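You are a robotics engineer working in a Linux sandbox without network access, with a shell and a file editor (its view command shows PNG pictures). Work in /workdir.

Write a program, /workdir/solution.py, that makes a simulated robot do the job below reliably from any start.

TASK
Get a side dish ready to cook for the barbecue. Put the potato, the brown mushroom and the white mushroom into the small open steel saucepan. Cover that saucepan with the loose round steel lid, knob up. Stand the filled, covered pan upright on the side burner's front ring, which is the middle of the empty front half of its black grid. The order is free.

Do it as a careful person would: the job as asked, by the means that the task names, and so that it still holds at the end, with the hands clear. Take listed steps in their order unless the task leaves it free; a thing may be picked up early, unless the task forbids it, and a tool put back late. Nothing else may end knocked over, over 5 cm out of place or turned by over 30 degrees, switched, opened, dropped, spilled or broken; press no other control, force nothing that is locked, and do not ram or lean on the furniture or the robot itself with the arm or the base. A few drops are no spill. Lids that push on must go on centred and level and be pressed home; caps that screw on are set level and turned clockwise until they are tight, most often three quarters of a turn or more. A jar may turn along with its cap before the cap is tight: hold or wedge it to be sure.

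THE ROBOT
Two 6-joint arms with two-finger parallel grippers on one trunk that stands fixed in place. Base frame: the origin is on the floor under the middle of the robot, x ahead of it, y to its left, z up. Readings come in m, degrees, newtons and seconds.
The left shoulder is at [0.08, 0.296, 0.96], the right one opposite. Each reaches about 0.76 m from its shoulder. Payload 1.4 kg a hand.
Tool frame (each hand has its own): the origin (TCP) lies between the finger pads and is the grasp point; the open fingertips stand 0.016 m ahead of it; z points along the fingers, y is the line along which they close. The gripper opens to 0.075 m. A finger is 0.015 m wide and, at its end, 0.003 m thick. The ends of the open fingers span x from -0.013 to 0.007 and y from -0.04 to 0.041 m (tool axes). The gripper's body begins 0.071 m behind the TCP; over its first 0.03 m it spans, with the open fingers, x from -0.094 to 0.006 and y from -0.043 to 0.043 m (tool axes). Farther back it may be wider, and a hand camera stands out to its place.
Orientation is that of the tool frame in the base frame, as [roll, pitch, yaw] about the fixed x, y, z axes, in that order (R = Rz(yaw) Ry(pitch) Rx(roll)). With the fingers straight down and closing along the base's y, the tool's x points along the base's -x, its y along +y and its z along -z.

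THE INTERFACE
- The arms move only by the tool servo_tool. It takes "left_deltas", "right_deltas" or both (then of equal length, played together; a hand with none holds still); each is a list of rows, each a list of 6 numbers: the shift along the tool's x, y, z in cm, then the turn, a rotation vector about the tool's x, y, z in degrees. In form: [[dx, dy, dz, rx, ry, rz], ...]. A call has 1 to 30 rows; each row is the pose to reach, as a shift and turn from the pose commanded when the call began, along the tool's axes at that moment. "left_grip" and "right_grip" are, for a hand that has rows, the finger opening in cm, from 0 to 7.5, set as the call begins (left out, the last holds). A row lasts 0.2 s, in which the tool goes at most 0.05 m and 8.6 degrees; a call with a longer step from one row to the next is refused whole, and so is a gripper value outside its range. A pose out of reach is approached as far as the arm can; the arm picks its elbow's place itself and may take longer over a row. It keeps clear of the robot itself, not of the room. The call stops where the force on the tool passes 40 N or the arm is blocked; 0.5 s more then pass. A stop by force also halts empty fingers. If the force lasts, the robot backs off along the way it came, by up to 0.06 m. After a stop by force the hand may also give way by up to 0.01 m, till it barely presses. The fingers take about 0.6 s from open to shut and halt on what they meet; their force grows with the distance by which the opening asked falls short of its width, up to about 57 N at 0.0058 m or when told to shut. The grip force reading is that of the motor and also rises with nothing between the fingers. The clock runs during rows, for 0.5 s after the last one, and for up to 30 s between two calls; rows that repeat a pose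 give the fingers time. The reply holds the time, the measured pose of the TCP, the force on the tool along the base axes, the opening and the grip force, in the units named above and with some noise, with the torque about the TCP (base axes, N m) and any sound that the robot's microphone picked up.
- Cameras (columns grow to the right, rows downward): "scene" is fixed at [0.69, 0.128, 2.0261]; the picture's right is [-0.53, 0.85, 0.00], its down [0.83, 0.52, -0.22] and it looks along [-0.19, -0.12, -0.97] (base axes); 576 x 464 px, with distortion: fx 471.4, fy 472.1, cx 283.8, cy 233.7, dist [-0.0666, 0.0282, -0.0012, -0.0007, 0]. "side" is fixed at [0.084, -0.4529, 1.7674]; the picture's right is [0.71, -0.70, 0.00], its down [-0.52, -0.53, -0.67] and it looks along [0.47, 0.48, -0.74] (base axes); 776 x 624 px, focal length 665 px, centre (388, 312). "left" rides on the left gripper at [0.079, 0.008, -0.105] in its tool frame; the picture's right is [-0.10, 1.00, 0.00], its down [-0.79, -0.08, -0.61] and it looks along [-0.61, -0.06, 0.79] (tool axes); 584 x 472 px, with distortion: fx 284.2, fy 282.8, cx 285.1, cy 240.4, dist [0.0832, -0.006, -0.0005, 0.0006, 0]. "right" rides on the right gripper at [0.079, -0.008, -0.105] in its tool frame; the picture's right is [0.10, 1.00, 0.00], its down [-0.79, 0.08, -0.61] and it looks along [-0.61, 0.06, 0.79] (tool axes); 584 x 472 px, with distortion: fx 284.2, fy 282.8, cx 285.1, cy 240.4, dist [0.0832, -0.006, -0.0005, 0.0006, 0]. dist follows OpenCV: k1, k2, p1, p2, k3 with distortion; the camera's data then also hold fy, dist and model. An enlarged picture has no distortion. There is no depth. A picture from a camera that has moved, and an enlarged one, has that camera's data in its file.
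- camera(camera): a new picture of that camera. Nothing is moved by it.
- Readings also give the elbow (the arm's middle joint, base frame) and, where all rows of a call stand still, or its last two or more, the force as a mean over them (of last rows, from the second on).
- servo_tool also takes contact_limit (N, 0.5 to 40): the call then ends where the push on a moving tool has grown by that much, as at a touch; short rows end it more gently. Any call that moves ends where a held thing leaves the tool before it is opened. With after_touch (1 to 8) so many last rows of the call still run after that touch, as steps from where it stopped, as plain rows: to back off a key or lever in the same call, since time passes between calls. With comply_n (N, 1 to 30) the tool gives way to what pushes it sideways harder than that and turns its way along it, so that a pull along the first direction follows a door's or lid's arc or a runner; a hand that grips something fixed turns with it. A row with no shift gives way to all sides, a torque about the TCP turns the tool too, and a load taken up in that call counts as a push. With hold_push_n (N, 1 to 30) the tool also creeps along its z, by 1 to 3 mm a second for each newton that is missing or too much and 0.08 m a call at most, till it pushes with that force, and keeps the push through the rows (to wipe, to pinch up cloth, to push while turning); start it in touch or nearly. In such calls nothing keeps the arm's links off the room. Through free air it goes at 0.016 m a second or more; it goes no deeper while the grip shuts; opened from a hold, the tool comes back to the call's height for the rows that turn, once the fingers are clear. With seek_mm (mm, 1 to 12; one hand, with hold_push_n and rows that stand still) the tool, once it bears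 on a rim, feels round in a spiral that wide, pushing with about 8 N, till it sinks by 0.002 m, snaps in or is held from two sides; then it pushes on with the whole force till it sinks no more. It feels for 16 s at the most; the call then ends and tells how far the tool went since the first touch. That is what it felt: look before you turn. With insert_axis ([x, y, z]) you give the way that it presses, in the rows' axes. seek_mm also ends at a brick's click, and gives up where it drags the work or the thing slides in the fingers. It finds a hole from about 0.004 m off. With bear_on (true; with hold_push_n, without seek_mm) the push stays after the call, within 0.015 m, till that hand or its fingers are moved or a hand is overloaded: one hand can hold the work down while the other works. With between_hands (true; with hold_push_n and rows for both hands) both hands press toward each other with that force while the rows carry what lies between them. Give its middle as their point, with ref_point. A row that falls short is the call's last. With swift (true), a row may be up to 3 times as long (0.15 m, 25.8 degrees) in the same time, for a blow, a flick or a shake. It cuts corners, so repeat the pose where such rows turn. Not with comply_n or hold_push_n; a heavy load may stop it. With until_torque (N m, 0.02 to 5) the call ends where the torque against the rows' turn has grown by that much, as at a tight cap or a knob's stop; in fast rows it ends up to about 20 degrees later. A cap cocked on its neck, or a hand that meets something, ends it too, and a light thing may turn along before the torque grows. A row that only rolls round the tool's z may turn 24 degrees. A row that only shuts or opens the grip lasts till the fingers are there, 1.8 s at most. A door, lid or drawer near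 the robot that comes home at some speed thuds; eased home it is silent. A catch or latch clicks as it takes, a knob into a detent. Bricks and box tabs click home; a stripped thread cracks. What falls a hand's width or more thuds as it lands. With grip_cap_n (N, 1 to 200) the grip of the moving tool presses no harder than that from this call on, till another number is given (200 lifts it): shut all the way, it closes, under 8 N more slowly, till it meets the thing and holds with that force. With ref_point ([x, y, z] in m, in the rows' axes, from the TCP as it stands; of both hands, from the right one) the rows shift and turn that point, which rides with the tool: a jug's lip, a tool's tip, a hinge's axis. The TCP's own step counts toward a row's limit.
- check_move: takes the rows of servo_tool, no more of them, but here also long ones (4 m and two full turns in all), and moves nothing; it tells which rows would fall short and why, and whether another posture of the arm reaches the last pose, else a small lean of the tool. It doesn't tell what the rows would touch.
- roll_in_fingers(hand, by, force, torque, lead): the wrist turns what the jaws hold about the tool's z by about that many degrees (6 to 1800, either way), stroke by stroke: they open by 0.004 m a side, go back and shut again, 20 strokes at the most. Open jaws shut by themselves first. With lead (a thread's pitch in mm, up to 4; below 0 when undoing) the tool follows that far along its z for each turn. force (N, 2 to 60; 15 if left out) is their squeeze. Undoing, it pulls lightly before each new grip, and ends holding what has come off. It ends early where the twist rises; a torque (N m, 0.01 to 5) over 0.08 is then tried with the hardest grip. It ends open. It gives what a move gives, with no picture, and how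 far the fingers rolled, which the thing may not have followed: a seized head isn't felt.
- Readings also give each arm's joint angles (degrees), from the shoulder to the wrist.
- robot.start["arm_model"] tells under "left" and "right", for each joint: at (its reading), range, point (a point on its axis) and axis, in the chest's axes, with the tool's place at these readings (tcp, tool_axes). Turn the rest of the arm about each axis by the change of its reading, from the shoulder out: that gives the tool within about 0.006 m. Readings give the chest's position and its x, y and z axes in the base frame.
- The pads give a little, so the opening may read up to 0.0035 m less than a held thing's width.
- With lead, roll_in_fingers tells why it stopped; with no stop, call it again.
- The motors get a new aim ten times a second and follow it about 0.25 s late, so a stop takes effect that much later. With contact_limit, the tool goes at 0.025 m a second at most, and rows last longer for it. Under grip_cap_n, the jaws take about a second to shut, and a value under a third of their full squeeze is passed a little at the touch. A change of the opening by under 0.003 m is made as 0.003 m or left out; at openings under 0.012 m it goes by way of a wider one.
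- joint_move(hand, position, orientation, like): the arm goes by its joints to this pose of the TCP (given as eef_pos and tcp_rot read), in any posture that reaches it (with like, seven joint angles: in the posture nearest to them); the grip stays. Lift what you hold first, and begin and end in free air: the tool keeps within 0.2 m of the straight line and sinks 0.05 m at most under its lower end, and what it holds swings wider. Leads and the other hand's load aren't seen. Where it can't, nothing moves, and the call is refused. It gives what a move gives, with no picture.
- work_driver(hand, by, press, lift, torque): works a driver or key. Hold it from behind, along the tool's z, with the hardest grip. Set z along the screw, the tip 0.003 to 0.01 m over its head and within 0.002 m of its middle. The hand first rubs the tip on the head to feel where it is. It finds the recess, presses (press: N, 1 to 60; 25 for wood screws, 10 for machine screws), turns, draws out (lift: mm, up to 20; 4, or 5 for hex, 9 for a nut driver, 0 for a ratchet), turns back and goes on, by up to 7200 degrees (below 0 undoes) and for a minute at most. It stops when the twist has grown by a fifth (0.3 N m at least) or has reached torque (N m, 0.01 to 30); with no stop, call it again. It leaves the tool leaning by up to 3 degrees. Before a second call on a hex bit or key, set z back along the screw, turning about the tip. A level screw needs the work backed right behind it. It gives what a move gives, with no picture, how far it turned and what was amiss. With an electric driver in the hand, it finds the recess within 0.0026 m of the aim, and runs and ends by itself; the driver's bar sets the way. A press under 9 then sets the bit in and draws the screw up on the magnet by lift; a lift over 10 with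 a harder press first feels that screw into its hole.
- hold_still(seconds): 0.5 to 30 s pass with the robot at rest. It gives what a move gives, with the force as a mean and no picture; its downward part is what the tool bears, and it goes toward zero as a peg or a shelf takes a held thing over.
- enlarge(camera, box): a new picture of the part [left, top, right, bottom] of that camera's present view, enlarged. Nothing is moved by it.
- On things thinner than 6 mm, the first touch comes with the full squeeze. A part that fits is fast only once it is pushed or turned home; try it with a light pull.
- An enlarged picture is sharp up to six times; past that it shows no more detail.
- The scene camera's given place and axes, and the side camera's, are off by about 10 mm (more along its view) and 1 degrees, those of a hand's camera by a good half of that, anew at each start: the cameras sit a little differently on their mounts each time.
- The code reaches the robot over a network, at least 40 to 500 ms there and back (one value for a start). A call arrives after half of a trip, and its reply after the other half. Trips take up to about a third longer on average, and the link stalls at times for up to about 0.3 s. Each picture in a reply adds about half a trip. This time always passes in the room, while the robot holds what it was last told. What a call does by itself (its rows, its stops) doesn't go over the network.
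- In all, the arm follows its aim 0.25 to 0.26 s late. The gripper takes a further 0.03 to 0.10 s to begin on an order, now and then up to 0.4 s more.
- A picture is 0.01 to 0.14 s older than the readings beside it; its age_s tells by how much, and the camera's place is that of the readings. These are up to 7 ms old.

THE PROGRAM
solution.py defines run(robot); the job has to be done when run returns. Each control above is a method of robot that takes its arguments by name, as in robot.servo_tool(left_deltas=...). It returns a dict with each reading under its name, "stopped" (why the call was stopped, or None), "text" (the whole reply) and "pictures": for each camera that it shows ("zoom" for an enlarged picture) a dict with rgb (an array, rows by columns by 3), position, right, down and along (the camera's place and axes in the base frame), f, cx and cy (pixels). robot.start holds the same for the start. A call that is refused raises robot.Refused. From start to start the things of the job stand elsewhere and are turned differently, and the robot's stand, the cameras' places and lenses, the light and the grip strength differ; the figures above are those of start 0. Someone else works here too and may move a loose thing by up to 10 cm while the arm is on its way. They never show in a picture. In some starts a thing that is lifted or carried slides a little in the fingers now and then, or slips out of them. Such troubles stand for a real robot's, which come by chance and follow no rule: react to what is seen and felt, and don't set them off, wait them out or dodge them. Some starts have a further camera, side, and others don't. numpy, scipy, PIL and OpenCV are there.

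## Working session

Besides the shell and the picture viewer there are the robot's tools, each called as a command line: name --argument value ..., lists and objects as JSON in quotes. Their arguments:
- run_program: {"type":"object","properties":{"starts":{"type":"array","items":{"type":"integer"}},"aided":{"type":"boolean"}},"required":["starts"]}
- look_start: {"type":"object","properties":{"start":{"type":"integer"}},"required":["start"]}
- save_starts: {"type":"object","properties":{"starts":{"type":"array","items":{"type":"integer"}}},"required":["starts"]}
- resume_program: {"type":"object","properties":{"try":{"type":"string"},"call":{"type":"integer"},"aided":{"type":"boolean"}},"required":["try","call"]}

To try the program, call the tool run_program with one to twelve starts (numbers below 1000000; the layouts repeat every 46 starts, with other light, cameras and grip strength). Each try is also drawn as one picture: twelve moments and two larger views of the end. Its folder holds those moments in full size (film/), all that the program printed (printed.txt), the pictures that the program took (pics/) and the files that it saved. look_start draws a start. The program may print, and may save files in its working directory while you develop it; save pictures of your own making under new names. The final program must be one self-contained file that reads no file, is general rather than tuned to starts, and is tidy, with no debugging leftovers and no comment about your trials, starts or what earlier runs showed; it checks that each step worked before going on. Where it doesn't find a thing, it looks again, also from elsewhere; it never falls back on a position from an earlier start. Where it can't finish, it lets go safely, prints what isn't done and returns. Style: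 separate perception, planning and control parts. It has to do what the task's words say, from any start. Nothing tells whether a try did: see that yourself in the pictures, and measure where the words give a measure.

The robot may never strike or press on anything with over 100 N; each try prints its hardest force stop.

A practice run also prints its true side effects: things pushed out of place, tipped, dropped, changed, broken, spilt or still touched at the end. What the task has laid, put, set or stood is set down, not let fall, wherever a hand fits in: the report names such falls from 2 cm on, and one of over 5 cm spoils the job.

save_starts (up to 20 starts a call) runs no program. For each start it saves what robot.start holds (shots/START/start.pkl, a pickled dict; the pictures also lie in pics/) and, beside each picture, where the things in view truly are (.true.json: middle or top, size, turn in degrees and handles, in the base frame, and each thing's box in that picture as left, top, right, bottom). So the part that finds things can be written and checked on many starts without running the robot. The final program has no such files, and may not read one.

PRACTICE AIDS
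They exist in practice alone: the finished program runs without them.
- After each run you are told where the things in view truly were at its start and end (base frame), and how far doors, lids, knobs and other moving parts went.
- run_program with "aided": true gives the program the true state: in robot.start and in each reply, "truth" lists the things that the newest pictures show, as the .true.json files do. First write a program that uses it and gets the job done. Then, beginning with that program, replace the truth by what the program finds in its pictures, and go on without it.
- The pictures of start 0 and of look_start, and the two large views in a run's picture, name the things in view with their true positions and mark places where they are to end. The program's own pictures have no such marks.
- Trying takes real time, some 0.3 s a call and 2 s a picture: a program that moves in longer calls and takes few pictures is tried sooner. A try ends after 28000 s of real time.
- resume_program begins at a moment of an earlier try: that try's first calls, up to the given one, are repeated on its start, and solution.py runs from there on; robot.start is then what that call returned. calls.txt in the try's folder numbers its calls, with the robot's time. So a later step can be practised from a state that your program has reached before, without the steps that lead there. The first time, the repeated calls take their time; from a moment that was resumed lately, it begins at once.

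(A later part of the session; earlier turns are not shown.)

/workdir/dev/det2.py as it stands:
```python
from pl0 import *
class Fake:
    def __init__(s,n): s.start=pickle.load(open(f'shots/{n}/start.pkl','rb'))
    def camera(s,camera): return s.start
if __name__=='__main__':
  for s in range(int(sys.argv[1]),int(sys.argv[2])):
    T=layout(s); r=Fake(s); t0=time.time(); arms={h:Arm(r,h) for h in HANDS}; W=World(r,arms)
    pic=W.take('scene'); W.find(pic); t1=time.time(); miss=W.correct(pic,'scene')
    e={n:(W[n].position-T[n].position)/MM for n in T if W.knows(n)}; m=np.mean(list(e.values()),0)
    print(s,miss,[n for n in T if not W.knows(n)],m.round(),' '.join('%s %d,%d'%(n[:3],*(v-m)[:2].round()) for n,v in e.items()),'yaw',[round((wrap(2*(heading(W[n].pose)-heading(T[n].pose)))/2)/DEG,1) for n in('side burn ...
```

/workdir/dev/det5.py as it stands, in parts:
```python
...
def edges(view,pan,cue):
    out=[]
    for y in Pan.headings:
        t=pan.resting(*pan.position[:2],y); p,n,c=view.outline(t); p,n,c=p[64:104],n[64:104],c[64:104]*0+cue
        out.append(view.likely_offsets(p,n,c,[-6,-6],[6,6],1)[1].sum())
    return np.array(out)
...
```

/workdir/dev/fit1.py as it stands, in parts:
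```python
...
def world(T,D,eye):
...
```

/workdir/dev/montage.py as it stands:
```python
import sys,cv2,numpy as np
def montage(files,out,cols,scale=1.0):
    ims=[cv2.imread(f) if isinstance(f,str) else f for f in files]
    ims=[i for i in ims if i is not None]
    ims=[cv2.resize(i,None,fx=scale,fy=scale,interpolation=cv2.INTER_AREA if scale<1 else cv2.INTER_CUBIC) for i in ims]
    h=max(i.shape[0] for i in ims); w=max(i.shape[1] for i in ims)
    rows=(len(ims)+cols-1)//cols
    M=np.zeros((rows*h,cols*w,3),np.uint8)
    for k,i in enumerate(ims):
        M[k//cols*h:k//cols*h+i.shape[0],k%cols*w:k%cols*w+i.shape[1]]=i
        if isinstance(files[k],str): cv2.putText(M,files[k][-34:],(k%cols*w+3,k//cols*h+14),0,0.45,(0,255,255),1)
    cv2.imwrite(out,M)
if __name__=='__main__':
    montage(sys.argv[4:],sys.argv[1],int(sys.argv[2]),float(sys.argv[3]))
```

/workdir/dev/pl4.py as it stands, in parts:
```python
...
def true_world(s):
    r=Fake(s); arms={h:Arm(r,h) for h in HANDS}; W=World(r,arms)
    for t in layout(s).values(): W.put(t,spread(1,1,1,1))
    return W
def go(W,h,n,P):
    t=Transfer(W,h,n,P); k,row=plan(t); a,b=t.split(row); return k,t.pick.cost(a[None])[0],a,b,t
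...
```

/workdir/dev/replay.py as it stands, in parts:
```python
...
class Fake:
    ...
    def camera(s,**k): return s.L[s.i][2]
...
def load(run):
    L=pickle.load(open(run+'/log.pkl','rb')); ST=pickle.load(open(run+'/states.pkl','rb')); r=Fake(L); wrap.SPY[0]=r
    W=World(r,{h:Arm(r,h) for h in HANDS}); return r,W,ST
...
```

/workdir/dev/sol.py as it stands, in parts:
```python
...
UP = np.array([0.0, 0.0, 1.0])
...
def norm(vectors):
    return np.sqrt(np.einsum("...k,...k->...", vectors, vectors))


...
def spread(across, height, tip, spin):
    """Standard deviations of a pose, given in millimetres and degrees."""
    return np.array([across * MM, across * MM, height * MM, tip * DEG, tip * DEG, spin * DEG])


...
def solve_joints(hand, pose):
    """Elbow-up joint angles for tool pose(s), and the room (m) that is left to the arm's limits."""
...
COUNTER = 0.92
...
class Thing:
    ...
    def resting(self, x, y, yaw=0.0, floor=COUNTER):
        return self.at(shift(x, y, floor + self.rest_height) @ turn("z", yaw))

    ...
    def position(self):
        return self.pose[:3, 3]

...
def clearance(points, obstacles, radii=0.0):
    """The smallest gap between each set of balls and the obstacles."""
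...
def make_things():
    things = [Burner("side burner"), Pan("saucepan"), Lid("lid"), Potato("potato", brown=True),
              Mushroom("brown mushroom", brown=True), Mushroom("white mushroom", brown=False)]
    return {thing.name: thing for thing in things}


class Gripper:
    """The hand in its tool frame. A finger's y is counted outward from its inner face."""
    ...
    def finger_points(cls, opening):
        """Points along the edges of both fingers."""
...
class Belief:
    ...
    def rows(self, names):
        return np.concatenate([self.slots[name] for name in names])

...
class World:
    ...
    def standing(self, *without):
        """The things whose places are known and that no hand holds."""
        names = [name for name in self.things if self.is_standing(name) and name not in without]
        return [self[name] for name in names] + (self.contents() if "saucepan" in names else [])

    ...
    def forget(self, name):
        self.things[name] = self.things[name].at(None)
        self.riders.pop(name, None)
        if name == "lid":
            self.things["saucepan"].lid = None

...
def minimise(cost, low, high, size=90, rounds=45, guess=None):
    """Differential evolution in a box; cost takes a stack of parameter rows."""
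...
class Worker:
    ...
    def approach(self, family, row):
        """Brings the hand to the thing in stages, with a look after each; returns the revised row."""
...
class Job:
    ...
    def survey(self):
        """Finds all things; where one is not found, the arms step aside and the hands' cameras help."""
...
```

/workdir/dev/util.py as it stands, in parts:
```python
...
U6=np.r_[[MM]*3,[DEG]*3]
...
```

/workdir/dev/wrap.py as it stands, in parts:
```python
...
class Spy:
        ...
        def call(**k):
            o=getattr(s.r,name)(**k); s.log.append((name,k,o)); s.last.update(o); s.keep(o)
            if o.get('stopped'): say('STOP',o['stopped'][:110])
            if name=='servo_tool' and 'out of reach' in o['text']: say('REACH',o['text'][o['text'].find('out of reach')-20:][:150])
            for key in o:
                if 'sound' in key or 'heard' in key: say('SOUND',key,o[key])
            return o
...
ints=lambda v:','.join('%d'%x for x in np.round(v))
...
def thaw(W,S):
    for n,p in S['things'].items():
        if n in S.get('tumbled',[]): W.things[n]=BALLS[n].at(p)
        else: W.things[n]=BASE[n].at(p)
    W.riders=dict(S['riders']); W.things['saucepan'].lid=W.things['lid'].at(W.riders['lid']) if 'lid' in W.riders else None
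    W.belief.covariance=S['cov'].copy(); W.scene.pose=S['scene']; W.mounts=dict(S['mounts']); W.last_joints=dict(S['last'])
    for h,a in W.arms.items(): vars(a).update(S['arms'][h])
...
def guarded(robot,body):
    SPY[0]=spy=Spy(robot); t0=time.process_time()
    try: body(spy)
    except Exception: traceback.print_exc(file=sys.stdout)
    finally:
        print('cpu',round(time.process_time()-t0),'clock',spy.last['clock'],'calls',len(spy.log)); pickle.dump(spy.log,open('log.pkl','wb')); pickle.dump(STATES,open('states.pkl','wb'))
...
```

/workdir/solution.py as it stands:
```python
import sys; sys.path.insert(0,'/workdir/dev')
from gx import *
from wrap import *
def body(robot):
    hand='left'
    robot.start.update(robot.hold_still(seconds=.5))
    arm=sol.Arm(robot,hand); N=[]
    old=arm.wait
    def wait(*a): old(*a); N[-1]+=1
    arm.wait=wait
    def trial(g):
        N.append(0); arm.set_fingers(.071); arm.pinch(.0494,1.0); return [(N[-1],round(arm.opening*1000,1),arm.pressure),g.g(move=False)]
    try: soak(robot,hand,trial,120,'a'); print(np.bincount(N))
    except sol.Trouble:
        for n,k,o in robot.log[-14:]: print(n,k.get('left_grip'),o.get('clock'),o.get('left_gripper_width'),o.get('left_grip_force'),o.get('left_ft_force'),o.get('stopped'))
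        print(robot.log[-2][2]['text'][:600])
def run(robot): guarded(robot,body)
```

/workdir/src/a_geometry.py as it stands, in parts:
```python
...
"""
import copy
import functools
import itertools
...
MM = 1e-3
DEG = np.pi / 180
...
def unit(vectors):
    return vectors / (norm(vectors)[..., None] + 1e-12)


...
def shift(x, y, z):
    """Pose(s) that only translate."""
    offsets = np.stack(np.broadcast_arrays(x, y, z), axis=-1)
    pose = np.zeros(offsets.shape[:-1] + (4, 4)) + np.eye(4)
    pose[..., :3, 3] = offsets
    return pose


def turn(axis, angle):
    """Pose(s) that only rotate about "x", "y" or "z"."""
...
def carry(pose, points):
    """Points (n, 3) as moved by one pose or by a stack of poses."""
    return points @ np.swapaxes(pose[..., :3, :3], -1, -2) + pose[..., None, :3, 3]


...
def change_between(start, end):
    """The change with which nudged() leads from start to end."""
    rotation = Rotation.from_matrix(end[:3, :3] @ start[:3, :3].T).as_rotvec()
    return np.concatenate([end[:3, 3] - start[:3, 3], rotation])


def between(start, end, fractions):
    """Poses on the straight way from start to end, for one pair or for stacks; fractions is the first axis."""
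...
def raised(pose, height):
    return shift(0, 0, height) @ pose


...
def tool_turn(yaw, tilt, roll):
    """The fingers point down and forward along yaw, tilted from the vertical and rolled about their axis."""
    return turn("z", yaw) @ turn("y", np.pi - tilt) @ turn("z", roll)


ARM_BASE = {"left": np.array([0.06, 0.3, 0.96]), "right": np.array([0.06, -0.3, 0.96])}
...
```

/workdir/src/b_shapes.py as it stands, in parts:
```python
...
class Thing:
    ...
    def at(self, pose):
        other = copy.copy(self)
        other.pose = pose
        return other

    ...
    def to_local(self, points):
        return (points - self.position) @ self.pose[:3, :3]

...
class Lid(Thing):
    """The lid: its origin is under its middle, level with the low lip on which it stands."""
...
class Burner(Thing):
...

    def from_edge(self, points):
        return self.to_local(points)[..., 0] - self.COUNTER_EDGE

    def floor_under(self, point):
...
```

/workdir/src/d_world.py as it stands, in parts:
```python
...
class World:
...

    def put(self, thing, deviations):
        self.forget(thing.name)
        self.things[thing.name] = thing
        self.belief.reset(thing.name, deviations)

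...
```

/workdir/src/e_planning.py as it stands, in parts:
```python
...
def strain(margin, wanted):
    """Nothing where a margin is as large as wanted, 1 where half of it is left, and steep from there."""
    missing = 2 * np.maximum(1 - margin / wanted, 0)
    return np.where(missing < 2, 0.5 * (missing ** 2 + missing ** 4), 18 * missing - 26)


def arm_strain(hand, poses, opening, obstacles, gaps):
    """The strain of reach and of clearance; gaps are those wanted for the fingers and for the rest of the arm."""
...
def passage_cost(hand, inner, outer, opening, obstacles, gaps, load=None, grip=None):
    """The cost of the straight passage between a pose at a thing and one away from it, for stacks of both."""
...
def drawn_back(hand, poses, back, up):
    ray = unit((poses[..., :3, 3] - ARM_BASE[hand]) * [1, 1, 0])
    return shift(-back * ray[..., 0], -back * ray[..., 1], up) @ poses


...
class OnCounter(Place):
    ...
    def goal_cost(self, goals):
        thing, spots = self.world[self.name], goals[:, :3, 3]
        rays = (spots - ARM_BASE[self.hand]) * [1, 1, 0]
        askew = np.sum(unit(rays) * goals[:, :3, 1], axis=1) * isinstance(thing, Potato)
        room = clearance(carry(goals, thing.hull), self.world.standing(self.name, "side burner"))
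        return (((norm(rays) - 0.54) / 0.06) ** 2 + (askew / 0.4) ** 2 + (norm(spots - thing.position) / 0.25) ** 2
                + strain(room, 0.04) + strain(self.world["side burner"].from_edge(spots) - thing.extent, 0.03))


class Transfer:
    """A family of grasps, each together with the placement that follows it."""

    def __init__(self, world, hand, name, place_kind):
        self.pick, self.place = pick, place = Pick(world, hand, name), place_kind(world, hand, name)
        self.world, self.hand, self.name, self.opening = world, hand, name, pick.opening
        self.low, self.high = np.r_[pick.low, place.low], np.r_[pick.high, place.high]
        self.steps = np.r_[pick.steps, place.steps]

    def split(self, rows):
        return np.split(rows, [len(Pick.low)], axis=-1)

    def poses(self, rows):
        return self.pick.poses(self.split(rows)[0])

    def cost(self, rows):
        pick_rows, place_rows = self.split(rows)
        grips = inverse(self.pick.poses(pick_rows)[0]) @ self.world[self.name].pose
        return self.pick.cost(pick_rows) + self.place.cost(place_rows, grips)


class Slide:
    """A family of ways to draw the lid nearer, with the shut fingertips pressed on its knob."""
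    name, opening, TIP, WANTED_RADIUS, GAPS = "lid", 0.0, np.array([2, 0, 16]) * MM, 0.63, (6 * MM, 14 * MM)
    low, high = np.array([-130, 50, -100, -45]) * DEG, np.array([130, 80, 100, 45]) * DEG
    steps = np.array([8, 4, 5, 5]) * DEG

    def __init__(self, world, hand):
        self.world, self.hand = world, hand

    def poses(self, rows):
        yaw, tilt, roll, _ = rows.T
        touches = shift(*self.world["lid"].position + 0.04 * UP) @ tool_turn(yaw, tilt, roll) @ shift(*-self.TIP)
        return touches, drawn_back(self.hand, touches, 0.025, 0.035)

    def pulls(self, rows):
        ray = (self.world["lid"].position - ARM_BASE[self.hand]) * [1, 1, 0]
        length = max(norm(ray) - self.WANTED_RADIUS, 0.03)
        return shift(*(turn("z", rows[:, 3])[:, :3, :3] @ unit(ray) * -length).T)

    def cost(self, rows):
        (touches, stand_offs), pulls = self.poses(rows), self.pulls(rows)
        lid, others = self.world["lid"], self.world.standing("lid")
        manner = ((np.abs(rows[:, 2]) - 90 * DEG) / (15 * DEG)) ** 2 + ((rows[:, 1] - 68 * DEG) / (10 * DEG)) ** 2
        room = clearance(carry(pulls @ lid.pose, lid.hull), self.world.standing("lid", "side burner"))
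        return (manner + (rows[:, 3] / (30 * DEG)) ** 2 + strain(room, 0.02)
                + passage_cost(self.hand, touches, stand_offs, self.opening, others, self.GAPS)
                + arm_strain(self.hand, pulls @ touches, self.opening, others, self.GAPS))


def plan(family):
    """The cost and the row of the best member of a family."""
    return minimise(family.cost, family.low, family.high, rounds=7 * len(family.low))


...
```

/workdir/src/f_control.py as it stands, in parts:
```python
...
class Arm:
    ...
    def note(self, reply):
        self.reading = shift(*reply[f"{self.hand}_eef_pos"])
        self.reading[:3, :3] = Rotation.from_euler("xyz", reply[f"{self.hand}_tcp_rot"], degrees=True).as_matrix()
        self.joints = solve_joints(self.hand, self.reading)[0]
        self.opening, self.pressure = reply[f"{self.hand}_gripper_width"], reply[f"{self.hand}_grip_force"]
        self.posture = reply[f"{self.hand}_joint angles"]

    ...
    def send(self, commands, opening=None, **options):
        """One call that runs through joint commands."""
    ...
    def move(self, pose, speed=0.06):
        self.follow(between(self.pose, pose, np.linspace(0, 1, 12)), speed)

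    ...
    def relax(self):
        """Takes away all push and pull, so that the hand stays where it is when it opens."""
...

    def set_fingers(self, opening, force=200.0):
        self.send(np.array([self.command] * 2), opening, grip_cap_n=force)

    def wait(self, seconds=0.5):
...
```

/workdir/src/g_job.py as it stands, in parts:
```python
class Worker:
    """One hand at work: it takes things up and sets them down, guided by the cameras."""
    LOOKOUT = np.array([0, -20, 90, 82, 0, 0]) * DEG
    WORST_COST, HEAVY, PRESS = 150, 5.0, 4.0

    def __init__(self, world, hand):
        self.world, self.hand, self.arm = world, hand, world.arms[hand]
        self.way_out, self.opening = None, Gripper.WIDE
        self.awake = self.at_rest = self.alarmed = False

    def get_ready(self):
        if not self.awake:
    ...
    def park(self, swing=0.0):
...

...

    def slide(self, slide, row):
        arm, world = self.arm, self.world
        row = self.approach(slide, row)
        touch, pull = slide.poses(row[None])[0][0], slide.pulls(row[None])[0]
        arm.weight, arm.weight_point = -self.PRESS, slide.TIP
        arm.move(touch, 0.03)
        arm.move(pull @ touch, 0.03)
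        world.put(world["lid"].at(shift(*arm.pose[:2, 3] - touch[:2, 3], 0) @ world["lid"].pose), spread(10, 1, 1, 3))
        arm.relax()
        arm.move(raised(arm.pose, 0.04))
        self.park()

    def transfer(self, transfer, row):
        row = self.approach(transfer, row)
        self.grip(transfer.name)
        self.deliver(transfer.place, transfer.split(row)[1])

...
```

```bash
cd /workdir && python3 - <<'E'
import json,glob,numpy as np
out=[]
for s in range(36):
    f=glob.glob('shots/%d/pics/*scene*.true.json'%s)
    T=json.load(open(f[0])); T=T if isinstance(T,list) else T.get('things',T)
    l=[t for t in T if 'lid' in t['name']][0]; c=np.array(l['centre'][:2])
    out.append((round(min(np.linalg.norm(c-[.06,-.3]),np.linalg.norm(c-[.06,.3])),3),s))
print(sorted(out)[::-1])
E
grep -n "SLIDE\|SURVEY true\|PLAN r L" runs/016_start13/dbg.txt | sed -n '5,20p' | cut -c1-170; awk '$1>=290 && $1<=312' runs/016_start23/dbg.txt | cut -c1-190 | grep -v cand | head -20; cat dev/replay.py | head -30; cat runs/015_start23/solution.py | head -40
```

```text
[(np.float64(0.747), 23), (np.float64(0.732), 19), (np.float64(0.726), 22), (np.float64(0.723), 35), (np.float64(0.714), 34), (np.float64(0.714), 24), (np.float64(0.71), 3), (np.float64(0.708), 25), (np.float64(0.705), 14), (np.float64(0.705), 13), (np.float64(0.703), 26), (np.float64(0.702), 21), (np.float64(0.701), 18), (np.float64(0.686), 8), (np.float64(0.683), 30), (np.float64(0.673), 33), (np.float64(0.656), 20), (np.float64(0.656), 11), (np.float64(0.65), 10), (np.float64(0.645), 5), (np.float64(0.621), 6), (np.float64(0.619), 4), (np.float64(0.616), 15), (np.float64(0.614), 29), (np.float64(0.613), 9), (np.float64(0.612), 7), (np.float64(0.61), 2), (np.float64(0.609), 17), (np.float64(0.608), 0), (np.float64(0.605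), 31), (np.float64(0.592), 16), (np.float64(0.587), 12), (np.float64(0.564), 28), (np.float64(0.562), 27), (np.float64(0.479), 1), (np.float64(0.465), 32)]
155:147 PLAN r L OnPan 16
157:147 SLIDE 10,68,-90,0 0.0
179:171 SURVEY true pan 529,-64,920 y-166 | M -12,38,24 top61 t45 | M -41,-8,27 top64 t148 | P 26,-2,30 top57 t0 | L 225,-263,19 top39 t0 | ring -1,361,28
180:171 PLAN r L OnPan 7
182:171 SLIDE -4,68,-90,0 0.0
204:198 SURVEY true pan 529,-64,920 y-166 | M -12,38,24 top61 t45 | M -41,-8,27 top64 t148 | P 26,-2,30 top57 t0 | L 215,-263,19 top39 t0 | ring -1,361,28
205:198 PLAN r L OnPan 3
255:248 SURVEY true pan 529,-64,920 y-166 | M -12,38,24 top61 t45 | M -41,-8,27 top64 t148 | P 26,-2,30 top57 t0 | L -4,1,106 top125 t0 | ring -1,361,28
293:284 SURVEY true pan 530,299,948 y-167 | M -11,41,24 top58 t42 | M -42,-10,27 top64 t148 | P 25,-4,30 top57 t0 | L -5,-1,106 top125 t0 | ring -2,-2,0
290   settle 4,-1,-3,0,0,0 -> 0,-1,0,0,0,0
291   look r L78/53(1,1,0) 
292   look s L96/73(0,0,0) 
292   replan 62.8
295   settle -1,1,-3,0,1,0 -> 0,1,1,0,0,0
296   look r L71/54(0,3,1) 
300   settle 1,2,2,0,0,0 -> -2,1,-12,0,2,0
301   look r L72/55(3,2,1) 
304   settle 0,3,-12,0,1,0 -> -4,1,-11,0,2,0
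305 STOP stopped in row 2 (right hand): the arm was blocked; the commanded pose is now the measured one
306 Trouble: the right arm was stopped.
306 RECOVER
308   fingers (np.float64(0.0504),) -> 0.0507
309   way 0.9
"""Offline replay of recorded looks: replay.py run [neg]"""
from wrap import *
import wrap,os
class Fake:
    def __init__(s,L): s.L=L; s.start=L[0][2]; s.i=0; s.log=L
    def camera(s,**k): return s.L[s.i][2]
    enlarge=camera
def load(run):
    L=pickle.load(open(run+'/log.pkl','rb')); ST=pickle.load(open(run+'/states.pkl','rb')); r=Fake(L); wrap.SPY[0]=r
    W=World(r,{h:Arm(r,h) for h in HANDS}); return r,W,ST
def at(r,W,ST,i):
    r.i=i; r.log=r.L[:i+1]; thaw(W,ST[i]); n,k,o=r.L[i]; cam=k['camera']
    return cam,W.take(cam,np.array([.5,0,.95]) if n=='enlarge' else None)
if __name__=='__main__':
    run=os.path.abspath(sys.argv[1]); r,W,ST=load(run); os.makedirs('/tmp/replay',exist_ok=True); os.chdir('/tmp/replay'); wrap.DBG[0]=sys.stdout
    for i in (map(int,sys.argv[2:]) if sys.argv[2:] else ST):
        cam,pic=at(r,W,ST,i)
        if W.knows('saucepan'): W.correct(pic,cam,list(W.things)[cam!='scene':],list(W.things))
import sys; sys.path.insert(0,'/workdir/dev')
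from wrap import *
def body(robot):
    job=Job(robot); W=job.world
    for w in job.workers.values(): w.wake()
    job.survey(); w=job.workers['right']; arm=w.arm
    for roll,tilt,off in ((90,65,.03),(60,55,.05),(30,48,.05)):
        lid=W['lid']; ray=unit((lid.position-ARM_BASE['right'])*[1,1,0]); az=np.arctan2(ray[1],ray[0])
        def pose():
            lid=W['lid']; tip=lid.position-off*ray+(.017-.0105*(off/.074)**2+.002)*UP
            return shift(*tip)@tool_turn(az,tilt*DEG,roll*DEG)@shift(0,0,-.016)
        print('try',roll,tilt,'r',norm((lid.position-ARM_BASE['right'])[:2]),'room',solve_joints('right',pose())[1])
        if solve_joints('right',pose())[1]<0.002: continue
        arm.set_fingers(0,8)
        top=lifted('right',pose(),.02,.035); arm.follow(w.way(arm.pose,top),.1); arm.settle(top); W.look_at('lid','right')
        arm.move(pose()); arm.settle(pose()); snap(robot,'touch','scene',lid.position); robot.camera(camera='right')
        arm.weight,arm.weight_point=-4.0,np.array([0,0,.016]); P=pose(); arm.move(P,.03); print('pressed',robot.last['right_ft_force'],change_between(P,arm.pose)/U6)
        arm.move(drawn_back('right',P,.05,0),.03); print('pulled',robot.last['right_ft_force'],change_between(P,arm.pose)/U6); snap(robot,'pulled','scene',lid.position)
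        arm.weight=0.; arm.move(drawn_back('right',P,.06,.04)); w.park(); job.survey(); print('lid',W['lid'].position,[t['centre'] for t in robot.truth if t['name']=='small saucepan lid'])
def run(robot): guarded(robot,body)
```

```bash
cd /workdir && python3 - <<'E'
p='src/e_planning.py'; s=open(p).read()
a=s.index('class Slide:'); b=s.index('def plan(family):')
s=s[:a]+'''class Slide:
    """A family of ways to draw the lid nearer, with the shut fingertips pressed on the near side of its dome."""
    name, opening, GAPS = "lid", 0.0, (6 * MM, 14 * MM)
    TIP, SPOT, WANTED_RADIUS = np.array([2, 0, 16]) * MM, np.array([-36, 0, 17]) * MM, 0.63
    low, high = np.array([-130, 45, -100, -45]) * DEG, np.array([130, 80, 100, 45]) * DEG
    steps = np.array([8, 4, 5, 5]) * DEG

    def __init__(self, world, hand):
        self.world, self.hand = world, hand

    def poses(self, rows):
        yaw, tilt, roll, _ = rows.T
        spots = self.world["lid"].position + turn("z", yaw)[:, :3, :3] @ self.SPOT
        touches = shift(*spots.T) @ tool_turn(yaw, tilt, roll) @ shift(*-self.TIP)
        return touches, drawn_back(self.hand, touches, 0.025, 0.035)

    def pulls(self, rows):
        ray = (self.world["lid"].position - ARM_BASE[self.hand]) * [1, 1, 0]
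        length = max(norm(ray) - self.WANTED_RADIUS, 0.03)
        return shift(*(turn("z", rows[:, 3])[:, :3, :3] @ unit(ray) * -length).T)

    def cost(self, rows):
        (touches, stand_offs), pulls = self.poses(rows), self.pulls(rows)
        lid, others = self.world["lid"], self.world.standing("lid")
        manner = ((np.abs(rows[:, 2]) - 90 * DEG) / (15 * DEG)) ** 2 + ((rows[:, 1] - 58 * DEG) / (10 * DEG)) ** 2
        room = clearance(carry(pulls @ lid.pose, lid.hull), self.world.standing("lid", "side burner"))
        return (manner + (rows[:, 3] / (30 * DEG)) ** 2 + strain(room, 0.02)
                + passage_cost(self.hand, touches, stand_offs, self.opening, others, self.GAPS)
                + arm_strain(self.hand, pulls @ touches, self.opening, others, self.GAPS))


'''+s[b:]
open(p,'w').write(s)
p='src/f_control.py'; s=open(p).read()
s=s.replace('''        self.send(np.array([self.command] * 2), opening, grip_cap_n=force)
''','''        """A stop does no harm here, since the arm is to stand still anyway."""
        with contextlib.suppress(Trouble):
            self.send(np.array([self.command] * 2), opening, grip_cap_n=force)
''')
open(p,'w').write(s)
p='src/a_geometry.py'; s=open(p).read()
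s=s.replace('import copy\n','import contextlib\nimport copy\n')
open(p,'w').write(s)
E
python3 dev/build.py; cat >> dev/wrap.py <<'E'
def resumed(robot,run,call):
    """A job in the state that an earlier run had at its last look up to that call."""
    L=pickle.load(open('/workdir/runs/%s/log.pkl'%run,'rb')); ST=pickle.load(open('/workdir/runs/%s/states.pkl'%run,'rb'))
    robot.start=L[0][2]; job=Job(robot); thaw(job.world,ST[max(k for k in ST if k<=call)])
    for w in job.workers.values(): w.awake=w.at_rest=True
    for a in job.world.arms.values():
        a.note(robot.hold_still(seconds=.5))
    return job
def true_of(robot,name):
    return np.array([t['centre'] for t in robot.truth if t['name']==name][0])
E
cat > solution.py <<'E'
import sys; sys.path.insert(0,'/workdir/dev')
from wrap import *
def body(robot):
    job=resumed(robot,'016_start23',208); W=job.world; w=job.workers['right']; arm=w.arm
    job.survey(); f=Slide(W,'right'); cost,row=plan(f); print('plan',cost,row/DEG)
    l0=true_of(robot,'small saucepan lid')
    row=w.approach(f,row)
    touch,pull=f.poses(row[None])[0][0],f.pulls(row[None])[0]
    def rep(s):
        robot.camera(camera='right'); print(s,ints(change_between(touch,arm.pose)/U6),'F',robot.last['right_ft_force'],'lid',ints((true_of(robot,'small saucepan lid')-l0)/MM))
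    rep('touch')
    arm.weight,arm.weight_point=-4.0,f.TIP
    arm.move(touch,.03); rep('press')
    for p in between(touch,pull@touch,[.25,.5,.75,1]): arm.move(p,.03); rep('pull')
    arm.relax(); rep('relax'); arm.move(raised(arm.pose,.04)); rep('up')
def run(robot): guarded(robot,body)
E
```

```text
(no output)
```

resume_program --try "016_start23" --call 208 --aided true

```text
start 23: the program ran to its end; ended at 498 s after 23 calls; force stops 0; side effects: mushroom broken; picture: runs/033_start23/film.png
truly, at the start (base frame, m): mushroom middle [0.559, 0.047, 0.942], turned -45.0 degrees; small saucepan middle [0.512, -0.084, 0.986], turned -167.0 degrees; mushroom middle [0.637, 0.065, 0.942], turned -45.0 degrees; potato middle [0.757, -0.158, 0.946], turned -131.0 degrees; small saucepan lid middle [0.805, -0.349, 0.939], turned 44.0 degrees; front ring top [0.599, 0.297, 0.948], turned -77.0 degrees; side burner igniter button middle [0.425, 0.283, 0.828], slid to -0.0 (shut 0.0, open 0.005); front ring knob middle [0.398, 0.34, 0.761], turned to 0.0 degrees (shut 0.0, open 180.0); rear ring knob middle [0.426, 0.219, 0.766], turned to 0.0 degrees (shut 0.0, open 180.0); side burner drip tray middle [0.604, 0.309, 0.65], slid to 0.0 (shut 0.0, open 0.36); right igniter button middle [0.204, 0.703, 0.822], slid to -0.0 (shut 0.0, open 0.005)
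truly, at the end (base frame, m): mushroom middle [0.59, -0.03, 0.947], turned 17.0 degrees; small saucepan middle [0.515, -0.085, 0.986], turned -167.0 degrees; mushroom middle [0.567, -0.066, 0.944], turned -82.0 degrees; potato middle [0.624, -0.069, 0.95], turned -138.0 degrees; small saucepan lid middle [0.805, -0.349, 0.939], turned 44.0 degrees; front ring top [0.599, 0.297, 0.948], turned -77.0 degrees; side burner igniter button middle [0.425, 0.283, 0.828], slid to -0.0 (shut 0.0, open 0.005); rear ring knob middle [0.426, 0.219, 0.766], turned to 0.0 degrees (shut 0.0, open 180.0); front ring knob middle [0.398, 0.34, 0.761], turned to 0.0 degrees (shut 0.0, open 180.0)
truly, parts that move: side burner igniter button slides from 0 (shut) to 5 (open) mm: -0 at the start, -0 to -0 on the way, -0 at the end; front ring knob turns from 0 (shut) to 180 (open) degrees: 0 at the start, 0 to 0 on the way, 0 at the end; rear ring knob turns from 0 (shut) to 180 (open) degrees: 0 at the start, 0 to 0 on the way, 0 at the end; side burner drip tray slides from 0 (shut) to 360 (open) mm: 0 at the start, 0 to 0 on the way, 0 at the end; right igniter button slides from 0 (shut) to 5 (open) mm: -0 at the start, -0 to -0 on the way, -0 at the end
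Traceback (most recent call last):
  File "/workdir/dev/wrap.py", line 105, in guarded
    try: body(spy)
         ~~~~^^^^^
  File "solution.py", line 5, in body
    job.survey(); f=Slide(W,'right'); cost,row=plan(f); print('plan',cost,row/DEG)
    ~~~~~~~~~~^^
  File "/workdir/dev/wrap.py", line 34, in <lambda>
    old=getattr(cls,name); setattr(cls,name,lambda *a,**k:f(old,*a,**k))
                                                          ~^^^^^^^^^^^^
  File "/workdir/dev/wrap.py", line 73, in _
    old(self); W=self.world; pan=W['saucepan']
    ~~~^^^^^^
  File "/workdir/dev/sol.py", line 1870, in survey
    raise Trouble("not found: " + ", ".join(world.unknown()))
sol.Trouble: not found: brown mushroom
cpu 13 clock 493.8 calls 24
```

```bash
cd /workdir && sed -i "s/'016_start23',208/'016_start23',207/" solution.py
```

```text
(no output)
```

resume_program --try "016_start23" --call 208 --aided true

```text
start 23: the program ran to its end; ended at 518 s after 34 calls; force stops 0; side effects: mushroom broken; picture: runs/034_start23/film.png
truly, at the start (base frame, m): mushroom middle [0.559, 0.047, 0.942], turned -45.0 degrees; small saucepan middle [0.512, -0.084, 0.986], turned -167.0 degrees; mushroom middle [0.637, 0.065, 0.942], turned -45.0 degrees; potato middle [0.757, -0.158, 0.946], turned -131.0 degrees; small saucepan lid middle [0.805, -0.349, 0.939], turned 44.0 degrees; front ring top [0.599, 0.297, 0.948], turned -77.0 degrees; side burner igniter button middle [0.425, 0.283, 0.828], slid to -0.0 (shut 0.0, open 0.005); front ring knob middle [0.398, 0.34, 0.761], turned to 0.0 degrees (shut 0.0, open 180.0); rear ring knob middle [0.426, 0.219, 0.766], turned to 0.0 degrees (shut 0.0, open 180.0); side burner drip tray middle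 [0.604, 0.309, 0.65], slid to 0.0 (shut 0.0, open 0.36); right igniter button middle [0.204, 0.703, 0.822], slid to -0.0 (shut 0.0, open 0.005)
truly, at the end (base frame, m): mushroom middle [0.59, -0.03, 0.947], turned 17.0 degrees; small saucepan middle [0.515, -0.085, 0.986], turned -167.0 degrees; mushroom middle [0.567, -0.066, 0.944], turned -82.0 degrees; potato middle [0.624, -0.069, 0.95], turned -138.0 degrees; small saucepan lid middle [0.801, -0.348, 0.939], turned 45.0 degrees; front ring top [0.599, 0.297, 0.948], turned -77.0 degrees; side burner igniter button middle [0.425, 0.283, 0.828], slid to -0.0 (shut 0.0, open 0.005); front ring knob middle [0.398, 0.34, 0.761], turned to 0.0 degrees (shut 0.0, open 180.0); rear ring knob middle [0.426, 0.219, 0.766], turned to 0.0 degrees (shut 0.0, open 180.0)
truly, parts that move: side burner igniter button slides from 0 (shut) to 5 (open) mm: -0 at the start, -0 to -0 on the way, -0 at the end; front ring knob turns from 0 (shut) to 180 (open) degrees: 0 at the start, 0 to 0 on the way, 0 at the end; rear ring knob turns from 0 (shut) to 180 (open) degrees: 0 at the start, 0 to 0 on the way, 0 at the end; side burner drip tray slides from 0 (shut) to 360 (open) mm: 0 at the start, 0 to 0 on the way, 0 at the end; right igniter button slides from 0 (shut) to 5 (open) mm: -0 at the start, -0 to -0 on the way, -0 at the end
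plan 0.0006025710511557979 [-30.03  57.76  90.01   0.08]
touch 0,2,0,0,0,0 F [-14.3, -0.5, -1.1] lid 0,0,0
press 1,2,-3,0,0,0 F [-9.0, 0.2, 3.9] lid 2,-1,0
pull -29,4,-9,0,0,0 F [7.2, -0.6, 3.2] lid -2,0,0
pull -63,4,-16,0,0,1 F [8.5, 0.4, 1.6] lid -4,1,0
pull -97,5,-16,0,1,0 F [8.2, -0.7, 1.1] lid -4,1,0
pull -130,7,-16,0,1,0 F [6.4, -0.6, 1.5] lid -4,1,0
relax -130,6,-14,0,1,0 F [1.8, 0.2, 0.6] lid -4,1,0
up -132,5,15,0,2,0 F [0.4, 0.7, -5.2] lid -4,1,0
cpu 8 clock 517.9 calls 35
```

```bash
cd /workdir && cat > dev/reach2.py <<'E'
import sys; sys.path.insert(0,'/workdir/dev')
from sol import *
T=make_things(); hand='right'
class Flat(Thing):
    extent=np.inf
    def local_distance(s,p): return p[...,2]
floor=Flat('c',shift(0,0,COUNTER))
for opening in (.040,.046):
  for r in (.69,.71,.73,.75,.77):
    lid=T['lid'].resting(.06+r,-.3)
    def poses(rows):
        yaw,tilt,roll,across,ahead=rows.T
        return shift(*(lid.position+.0345*UP))@tool_turn(yaw,tilt,roll)@shift(-across,0,-ahead)
    def cost(rows):
        P=poses(rows); return arm_strain(hand,P,opening,[lid,floor],(4*MM,10*MM))+(P[:,2,1]/.6)**2+((rows[:,4])/.016)**2
    out=[]
    for lo,hi in ((-100,100),(100,180)):
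        c,row=minimise(cost,np.array([-70*DEG,20*DEG,lo*DEG,-.007,-.004]),np.array([70*DEG,90*DEG,hi*DEG,.003,.012]),rounds=80)
        P=poses(row[None]); j,room=solve_joints(hand,P)
        out.append('c%.1f ytr %s ac/ah %s incl %d room %d fing %d'%(c,np.round(row[:3]/DEG),np.round(row[3:]/MM),np.arcsin(abs(P[0,2,1]))/DEG,room[0]/MM,clearance(carry(P,Gripper.finger_points(opening)),[lid,floor])[0]/MM))
    print(opening,r,' || '.join(out))
E
python3 dev/reach2.py
```

```text
0.04 0.69 c0.4 ytr [-6. 58. 19.] ac/ah [3. 6.] incl 16 room 7 fing 3 || c1.2 ytr [ 20.  50. 134.] ac/ah [-7. 10.] incl 33 room 7 fing 3
0.04 0.71 c1.1 ytr [  8.  62. -29.] ac/ah [ 3. 12.] incl 25 room 7 fing 3 || c1.8 ytr [ 13.  53. 127.] ac/ah [-7. 12.] incl 39 room 6 fing 3
0.04 0.73 c6.1 ytr [ 10.  65. -36.] ac/ah [ 3. 12.] incl 32 room 4 fing 1 || c4.6 ytr [  6.  56. 122.] ac/ah [-7. 12.] incl 44 room 4 fing 1
0.04 0.75 c31.2 ytr [-11.  70.  46.] ac/ah [ 3. 12.] incl 42 room 2 fing -1 || c19.3 ytr [ -4.  60. 116.] ac/ah [-7. 12.] incl 50 room 2 fing 0
0.04 0.77 c55.7 ytr [-11.  70. 100.] ac/ah [-7. 12.] incl 67 room 2 fing -4 || c55.5 ytr [-11.  69. 101.] ac/ah [-7. 12.] incl 66 room 2 fing -4
0.046 0.69 c0.4 ytr [-6. 58. 18.] ac/ah [3. 7.] incl 15 room 7 fing 3 || c1.4 ytr [ 21.  50. 134.] ac/ah [-7. 11.] incl 33 room 7 fing 3
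0.046 0.71 c1.3 ytr [-8. 62. 27.] ac/ah [ 3. 12.] incl 23 room 6 fing 3 || c3.0 ytr [ 14.  52. 129.] ac/ah [-7. 12.] incl 38 room 5 fing 2
0.046 0.73 c11.7 ytr [-9. 65. 34.] ac/ah [ 3. 12.] incl 30 room 2 fing 0 || c13.6 ytr [  6.  55. 123.] ac/ah [-7. 12.] incl 43 room 2 fing 0
0.046 0.75 c65.6 ytr [-9. 71. 54.] ac/ah [ 3. 10.] incl 49 room 6 fing -5 || c39.3 ytr [ -4.  60. 116.] ac/ah [-7. 12.] incl 50 room 2 fing -2
0.046 0.77 c77.9 ytr [-13.  76.  61.] ac/ah [ 3. 12.] incl 57 room 3 fing -6 || c79.9 ytr [-11.  69. 102.] ac/ah [-7. 12.] incl 66 room 2 fing -6
```

```bash
cd /workdir && python3 dev/montage.py /tmp/m.png 2 1.0 runs/016_start23/look_221.jpg runs/016_start23/look_225.jpg runs/016_start23/look_296.jpg runs/016_start23/look_301.jpg
```

```text
(no output)
```

View /tmp/m.png

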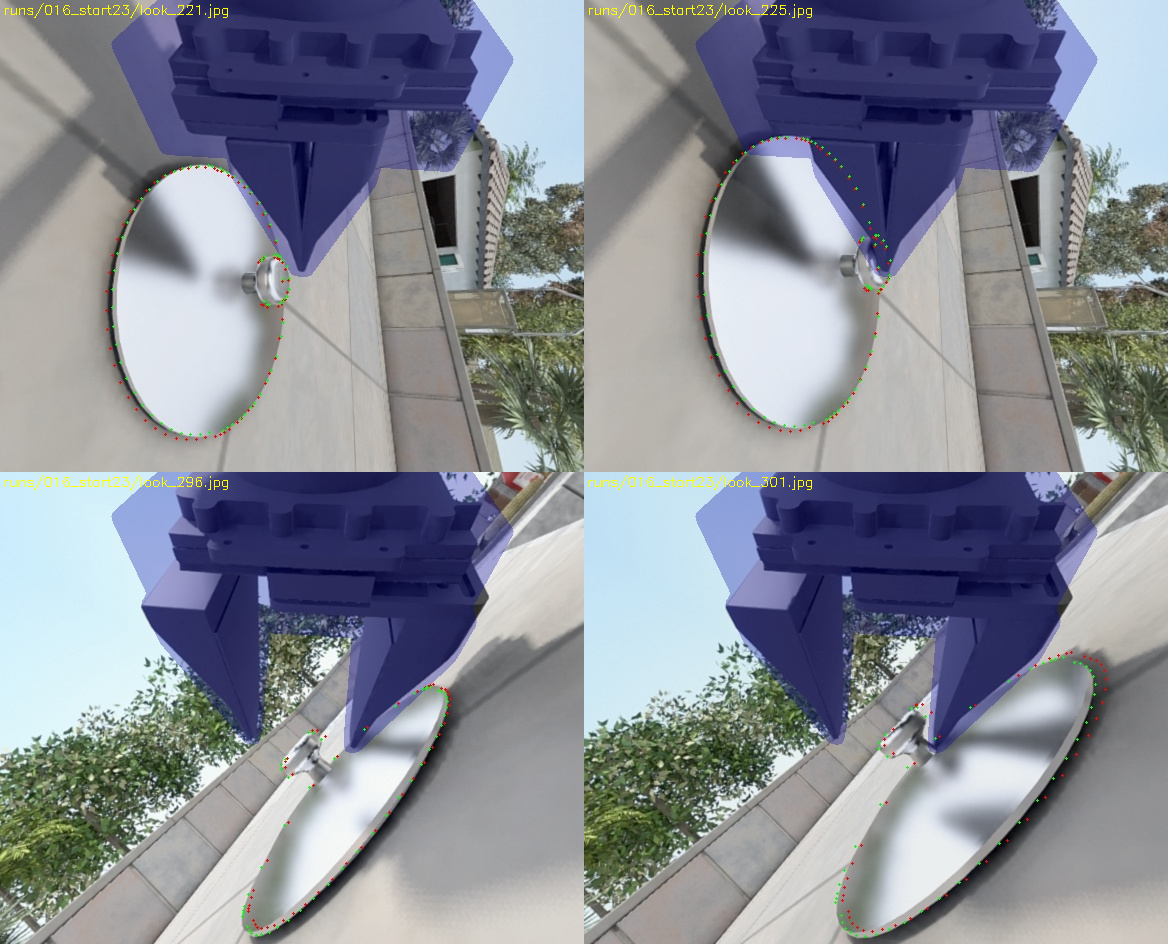

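```bash
cd /workdir && python3 - <<'E'
p='src/e_planning.py'; s=open(p).read()
a=s.index('class Slide:'); b=s.index('def plan(family):')
s=s[:a]+'''class Slide:
    """A family of ways to bring a far lid nearer: the edge of the shut fingers sweeps its knob along on a slant."""
    name, opening, GAPS = "lid", 0.0, (6 * MM, 14 * MM)
    KNOB_PLACE, SLANT, WANTED_RADIUS = np.array([29, 0, 1]) * MM, 17 * DEG, 0.635
    low, high = np.array([-130 * DEG, 55 * DEG, -100 * DEG, 0.03]), np.array([130 * DEG, 82 * DEG, 100 * DEG, 0.13])
    steps = np.array([8 * DEG, 4 * DEG, 5 * DEG, 0.01])

    def __init__(self, world, hand):
        self.world, self.hand = world, hand

    def poses(self, rows):
        knob = self.world["lid"].position + Lid.KNOB_HEIGHT * UP
        starts = shift(*knob) @ tool_turn(*rows[:, :3].T) @ shift(*-self.KNOB_PLACE)
        return starts, drawn_back(self.hand, starts, 0.025, 0.035)

    def sweeps(self, rows):
        axes = unit(np.swapaxes(tool_turn(*rows[:, :3].T), 1, 2)[:, :3, :3] * [1, 1, 0])
        return shift(*rows[:, 3] * unit(axes[:, 0] - np.tan(self.SLANT) * axes[:, 2]).T)

    def cost(self, rows):
        (starts, stand_offs), sweeps = self.poses(rows), self.sweeps(rows)
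        lid, others = self.world["lid"], self.world.standing("lid")
        goals = raised(sweeps, 0.002) @ lid.pose
        manner = ((np.abs(rows[:, 2]) - 90 * DEG) / (10 * DEG)) ** 2 + (rows[:, 3] / 0.2) ** 2
        shortfall = norm((goals[:, :3, 3] - ARM_BASE[self.hand])[:, :2]) - self.WANTED_RADIUS
        return (manner + (shortfall / 0.04) ** 2 + strain(self.world.room_for(lid, goals), 0.03)
                + passage_cost(self.hand, starts, stand_offs, self.opening, others + [lid], self.GAPS)
                + passage_cost(self.hand, sweeps @ starts, sweeps @ stand_offs, self.opening, others, self.GAPS))


'''+s[b:]
s=s.replace("goals = raised(sweeps, 0.002) @ lid.pose","goals = sweeps @ lid.pose")
old=s[s.index("        room = clearance(carry(goals, thing.hull), self.world.standing(self.name, \"side burner\"))"):s.index("class Transfer:")]
s=s.replace(old,'''        return (((norm(rays) - 0.54) / 0.06) ** 2 + (askew / 0.4) ** 2 + (norm(spots - thing.position) / 0.25) ** 2
                + strain(self.world.room_for(thing, goals), 0.035))


''')
open(p,'w').write(s)
p='src/d_world.py'; s=open(p).read()
s=s.replace('''    def put(self, thing, deviations):''','''    def room_for(self, thing, poses):
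        """How far a thing at these poses on the counter would be from the other things and from the edges."""
        points = carry(poses, thing.hull)
        return np.minimum(clearance(points, self.standing(thing.name, "side burner")),
                          self["side burner"].from_edges(points).min(axis=-1))

    def put(self, thing, deviations):''')
open(p,'w').write(s)
p='src/b_shapes.py'; s=open(p).read()
s=s.replace('''    def from_edge(self, points):
        return self.to_local(points)[..., 0] - self.COUNTER_EDGE
''','''    def from_edges(self, points):
        """How far points lie inside the free counter."""
        x, y, _ = np.moveaxis(self.to_local(points), -1, 0)
        return np.minimum(x - self.COUNTER_EDGE, -0.195 - y)
''')
open(p,'w').write(s)
p='src/g_job.py'; s=open(p).read()
a=s.index('    def slide(self, slide, row):'); b=s.index('    def transfer(self, transfer, row):')
s=s[:a]+'''    def slide(self, slide, row):
        arm, world = self.arm, self.world
        row = self.approach(slide, row)
        sweep = slide.sweeps(row[None])[0]
        start, stand_off = (poses[0] for poses in slide.poses(row[None]))
        world.put(world["lid"].at(sweep @ world["lid"].pose), spread(10, 1, 1, 3))
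        self.way_out = None
        arm.move(sweep @ start, 0.04)
        arm.move(sweep @ stand_off @ shift(-0.015, 0, 0))
        self.park()

'''+s[b:]
s=s.replace("WORST_COST, HEAVY, PRESS = 150, 5.0, 4.0","WORST_COST, HEAVY = 150, 5.0")
open(p,'w').write(s)
E
grep -n "from_edge" src/*.py; python3 dev/build.py; cat dev/pl4.py | head -40; python3 - <<'E'
import json,glob,numpy as np
# layout of the counter in the burner's frame
for s in range(36):
    T=json.load(open(glob.glob('/workdir/shots/%d/pics/*scene*.true.json'%s)[0])); T=T if isinstance(T,list) else T.get('things',T)
    r=[t for t in T if t['name']=='front ring'][0]; l=[t for t in T if 'lid' in t['name']][0]
    y=np.radians(r['yaw']+90); R=np.array([[np.cos(y),-np.sin(y)],[np.sin(y),np.cos(y)]])
    print(s,np.round(1000*((np.array(l['centre'][:2])-r['top'][:2])@R+[-.172,-.008])),end=' | ')
E
```

```text
src/b_shapes.py:310:    def from_edges(self, points):
src/d_world.py:91:                          self["side burner"].from_edges(points).min(axis=-1))
from det2 import *
def true_world(s):
    r=Fake(s); arms={h:Arm(r,h) for h in HANDS}; W=World(r,arms)
    for t in layout(s).values(): W.put(t,spread(1,1,1,1))
    return W
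def go(W,h,n,P):
    t=Transfer(W,h,n,P); k,row=plan(t); a,b=t.split(row); return k,t.pick.cost(a[None])[0],a,b,t
if __name__=='__main__':
  for s in map(int,sys.argv[1:]):
    W=true_world(s); t0=time.time(); out=[]; pan=W['saucepan']
    rr=lambda n,h='right':norm(W[n].position[:2]-ARM_BASE[h][:2])
    k,kp,a,b,t=go(W,'right','potato',PotatoIntoPan); g=t.place.goals(b[None])[0]
    if k>5:
        k0,d0=k,b[2]; k,kp,a,b,t=go(W,'right','potato',OnCounter); g=t.place.goals(b[None])[0]; out.append('P %.0f drop %.0f TURN %.0f(%.0f) by %s'%(k0,d0/MM,k,kp,((g[:2,3]-W['potato'].position[:2])/MM).round())); W.put(W['potato'].at(g),spread(1,1,1,1))
        k,kp,a,b,t=go(W,'right','potato',PotatoIntoPan); g=t.place.goals(b[None])[0]
    out.append('P r%.2f %.0f(%.0f) drop %.0f aside %.0f'%(rr('potato'),k,kp,b[2]/MM,-(inverse(g)@t.place.floor())[1,3]/MM)); W.stow(W['potato'].resting(*g[:2,3],heading(g),COUNTER+.003))
    for n in ('brown mushroom','white mushroom'):
        R=[go(W,h,n,MushroomIntoPan) for h in HANDS]; k,kp,a,b,t=min(R,key=lambda r:r[0]); g=t.place.goals(b[None])[0]
        rest=t.place.rest_level(g)
        out.append('%s L%.0f R%.0f drop %.0f top %.0f'%(n[0],R[0][0],R[1][0],(g[2,3]-rest)/MM,(rest+.023-COUNTER)/MM)); W.put(W[n].tumbled().at(shift(*g[:2,3],rest)),spread(1,1,1,1)); W.stow_vegetables()
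    k,kp,a,b,t=go(W,'right','lid',OnPan); out.append('L r%.3f %.0f(%.0f) %s'%(rr('lid'),k,kp,(a[:3]/DEG).round()))
    if k>4: f=Slide(W,'right'); k,row=plan(f); out.append('slide %.1f %s'%(k,(row/DEG).round()))
    W.stow(W['lid'].at(shift(*pan.position+.086*UP)))
    k,kp,a,b,t=go(W,'left','saucepan',OnRing); out.append('S %.0f(%.0f) y%.0f'%(k,kp,wrap(b[0])/DEG))
    print(s,' | '.join(out),round(time.time()-t0),flush=True)
0 [-193. -698.] | 1 [ -78. -638.] | 2 [-173. -629.] | 3 [-147. -654.] | 4 [-173. -683.] | 5 [-183. -679.] | 6 [-139. -696.] | 7 [-144. -685.] | 8 [-128. -627.] | 9 [-158. -732.] | 10 [-187. -714.] | 11 [-205. -662.] | 12 [-169. -681.] | 13 [ -82. -669.] | 14 [-124. -694.] | 15 [-209. -756.] | 16 [-167. -689.] | 17 [-178. -658.] | 18 [-107. -583.] | 19 [-115. -620.] | 20 [-100. -688.] | 21 [-127. -690.] | 22 [ -82. -583.] | 23 [-117. -684.] | 24 [ -87. -575.] | 25 [-118. -687.] | 26 [-142. -758.] | 27 [-191. -663.] | 28 [-187. -654.] | 29 [-222. -707.] | 30 [-113. -710.] | 31 [-145. -658.] | 32 [-102. -616.] | 33 [-149. -650.] | 34 [-125. -710.] | 35 [-112. -726.] | 
```

```bash
cd /workdir && python3 dev/montage.py /tmp/m.png 2 1.0 shots/23/pics/000_scene.png shots/26/pics/000_scene.png shots/22/pics/000_scene.png shots/1/pics/000_scene.png; cat > dev/pl5.py <<'E'
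from pl4 import *
for s in map(int,sys.argv[1:]):
    W=true_world(s); pan=W['saucepan']; out=[]
    for n in ('potato','brown mushroom','white mushroom'): W.forget(n)
    rr=lambda:norm(W['lid'].position[:2]-ARM_BASE['right'][:2])
    for i in range(4):
        k,kp,a,b,t=go(W,'right','lid',OnPan); out.append('r%.3f cost %.0f(%.0f)'%(rr(),k,kp))
        if k<4: break
        f=Slide(W,'right'); c,row=plan(f); sw=f.sweeps(row[None])[0]; out.append('slide %.1f %s by %s'%(c,(row[:3]/DEG).round(),(sw[:2,3]/MM).round()))
        W.put(W['lid'].at(sw@W['lid'].pose),spread(1,1,1,1))
    print(s,' | '.join(out),flush=True)
E
cd dev; (python3 pl5.py 23 19 22 35 34 24 3 > /tmp/a.txt &  python3 pl5.py 25 14 13 26 21 18 8 > /tmp/b.txt; wait); cat /tmp/a.txt /tmp/b.txt
```

```text
Traceback (most recent call last):
  File "/workdir/dev/pl5.py", line 3, in <module>
    W=true_world(s); pan=W['saucepan']; out=[]
  File "/workdir/dev/pl4.py", line 3, in true_world
    r=Fake(s); arms={h:Arm(r,h) for h in HANDS}; W=World(r,arms)
  File "/workdir/dev/det2.py", line 3, in __init__
    def __init__(s,n): s.start=pickle.load(open(f'shots/{n}/start.pkl','rb'))
                                           ~~~~^^^^^^^^^^^^^^^^^^^^^^^^^^^^^
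FileNotFoundError: [Errno 2] No such file or directory: 'shots/23/start.pkl'
Traceback (most recent call last):
  File "/workdir/dev/pl5.py", line 3, in <module>
    W=true_world(s); pan=W['saucepan']; out=[]
  File "/workdir/dev/pl4.py", line 3, in true_world
    r=Fake(s); arms={h:Arm(r,h) for h in HANDS}; W=World(r,arms)
  File "/workdir/dev/det2.py", line 3, in __init__
    def __init__(s,n): s.start=pickle.load(open(f'shots/{n}/start.pkl','rb'))
                                           ~~~~^^^^^^^^^^^^^^^^^^^^^^^^^^^^^
FileNotFoundError: [Errno 2] No such file or directory: 'shots/25/start.pkl'
```

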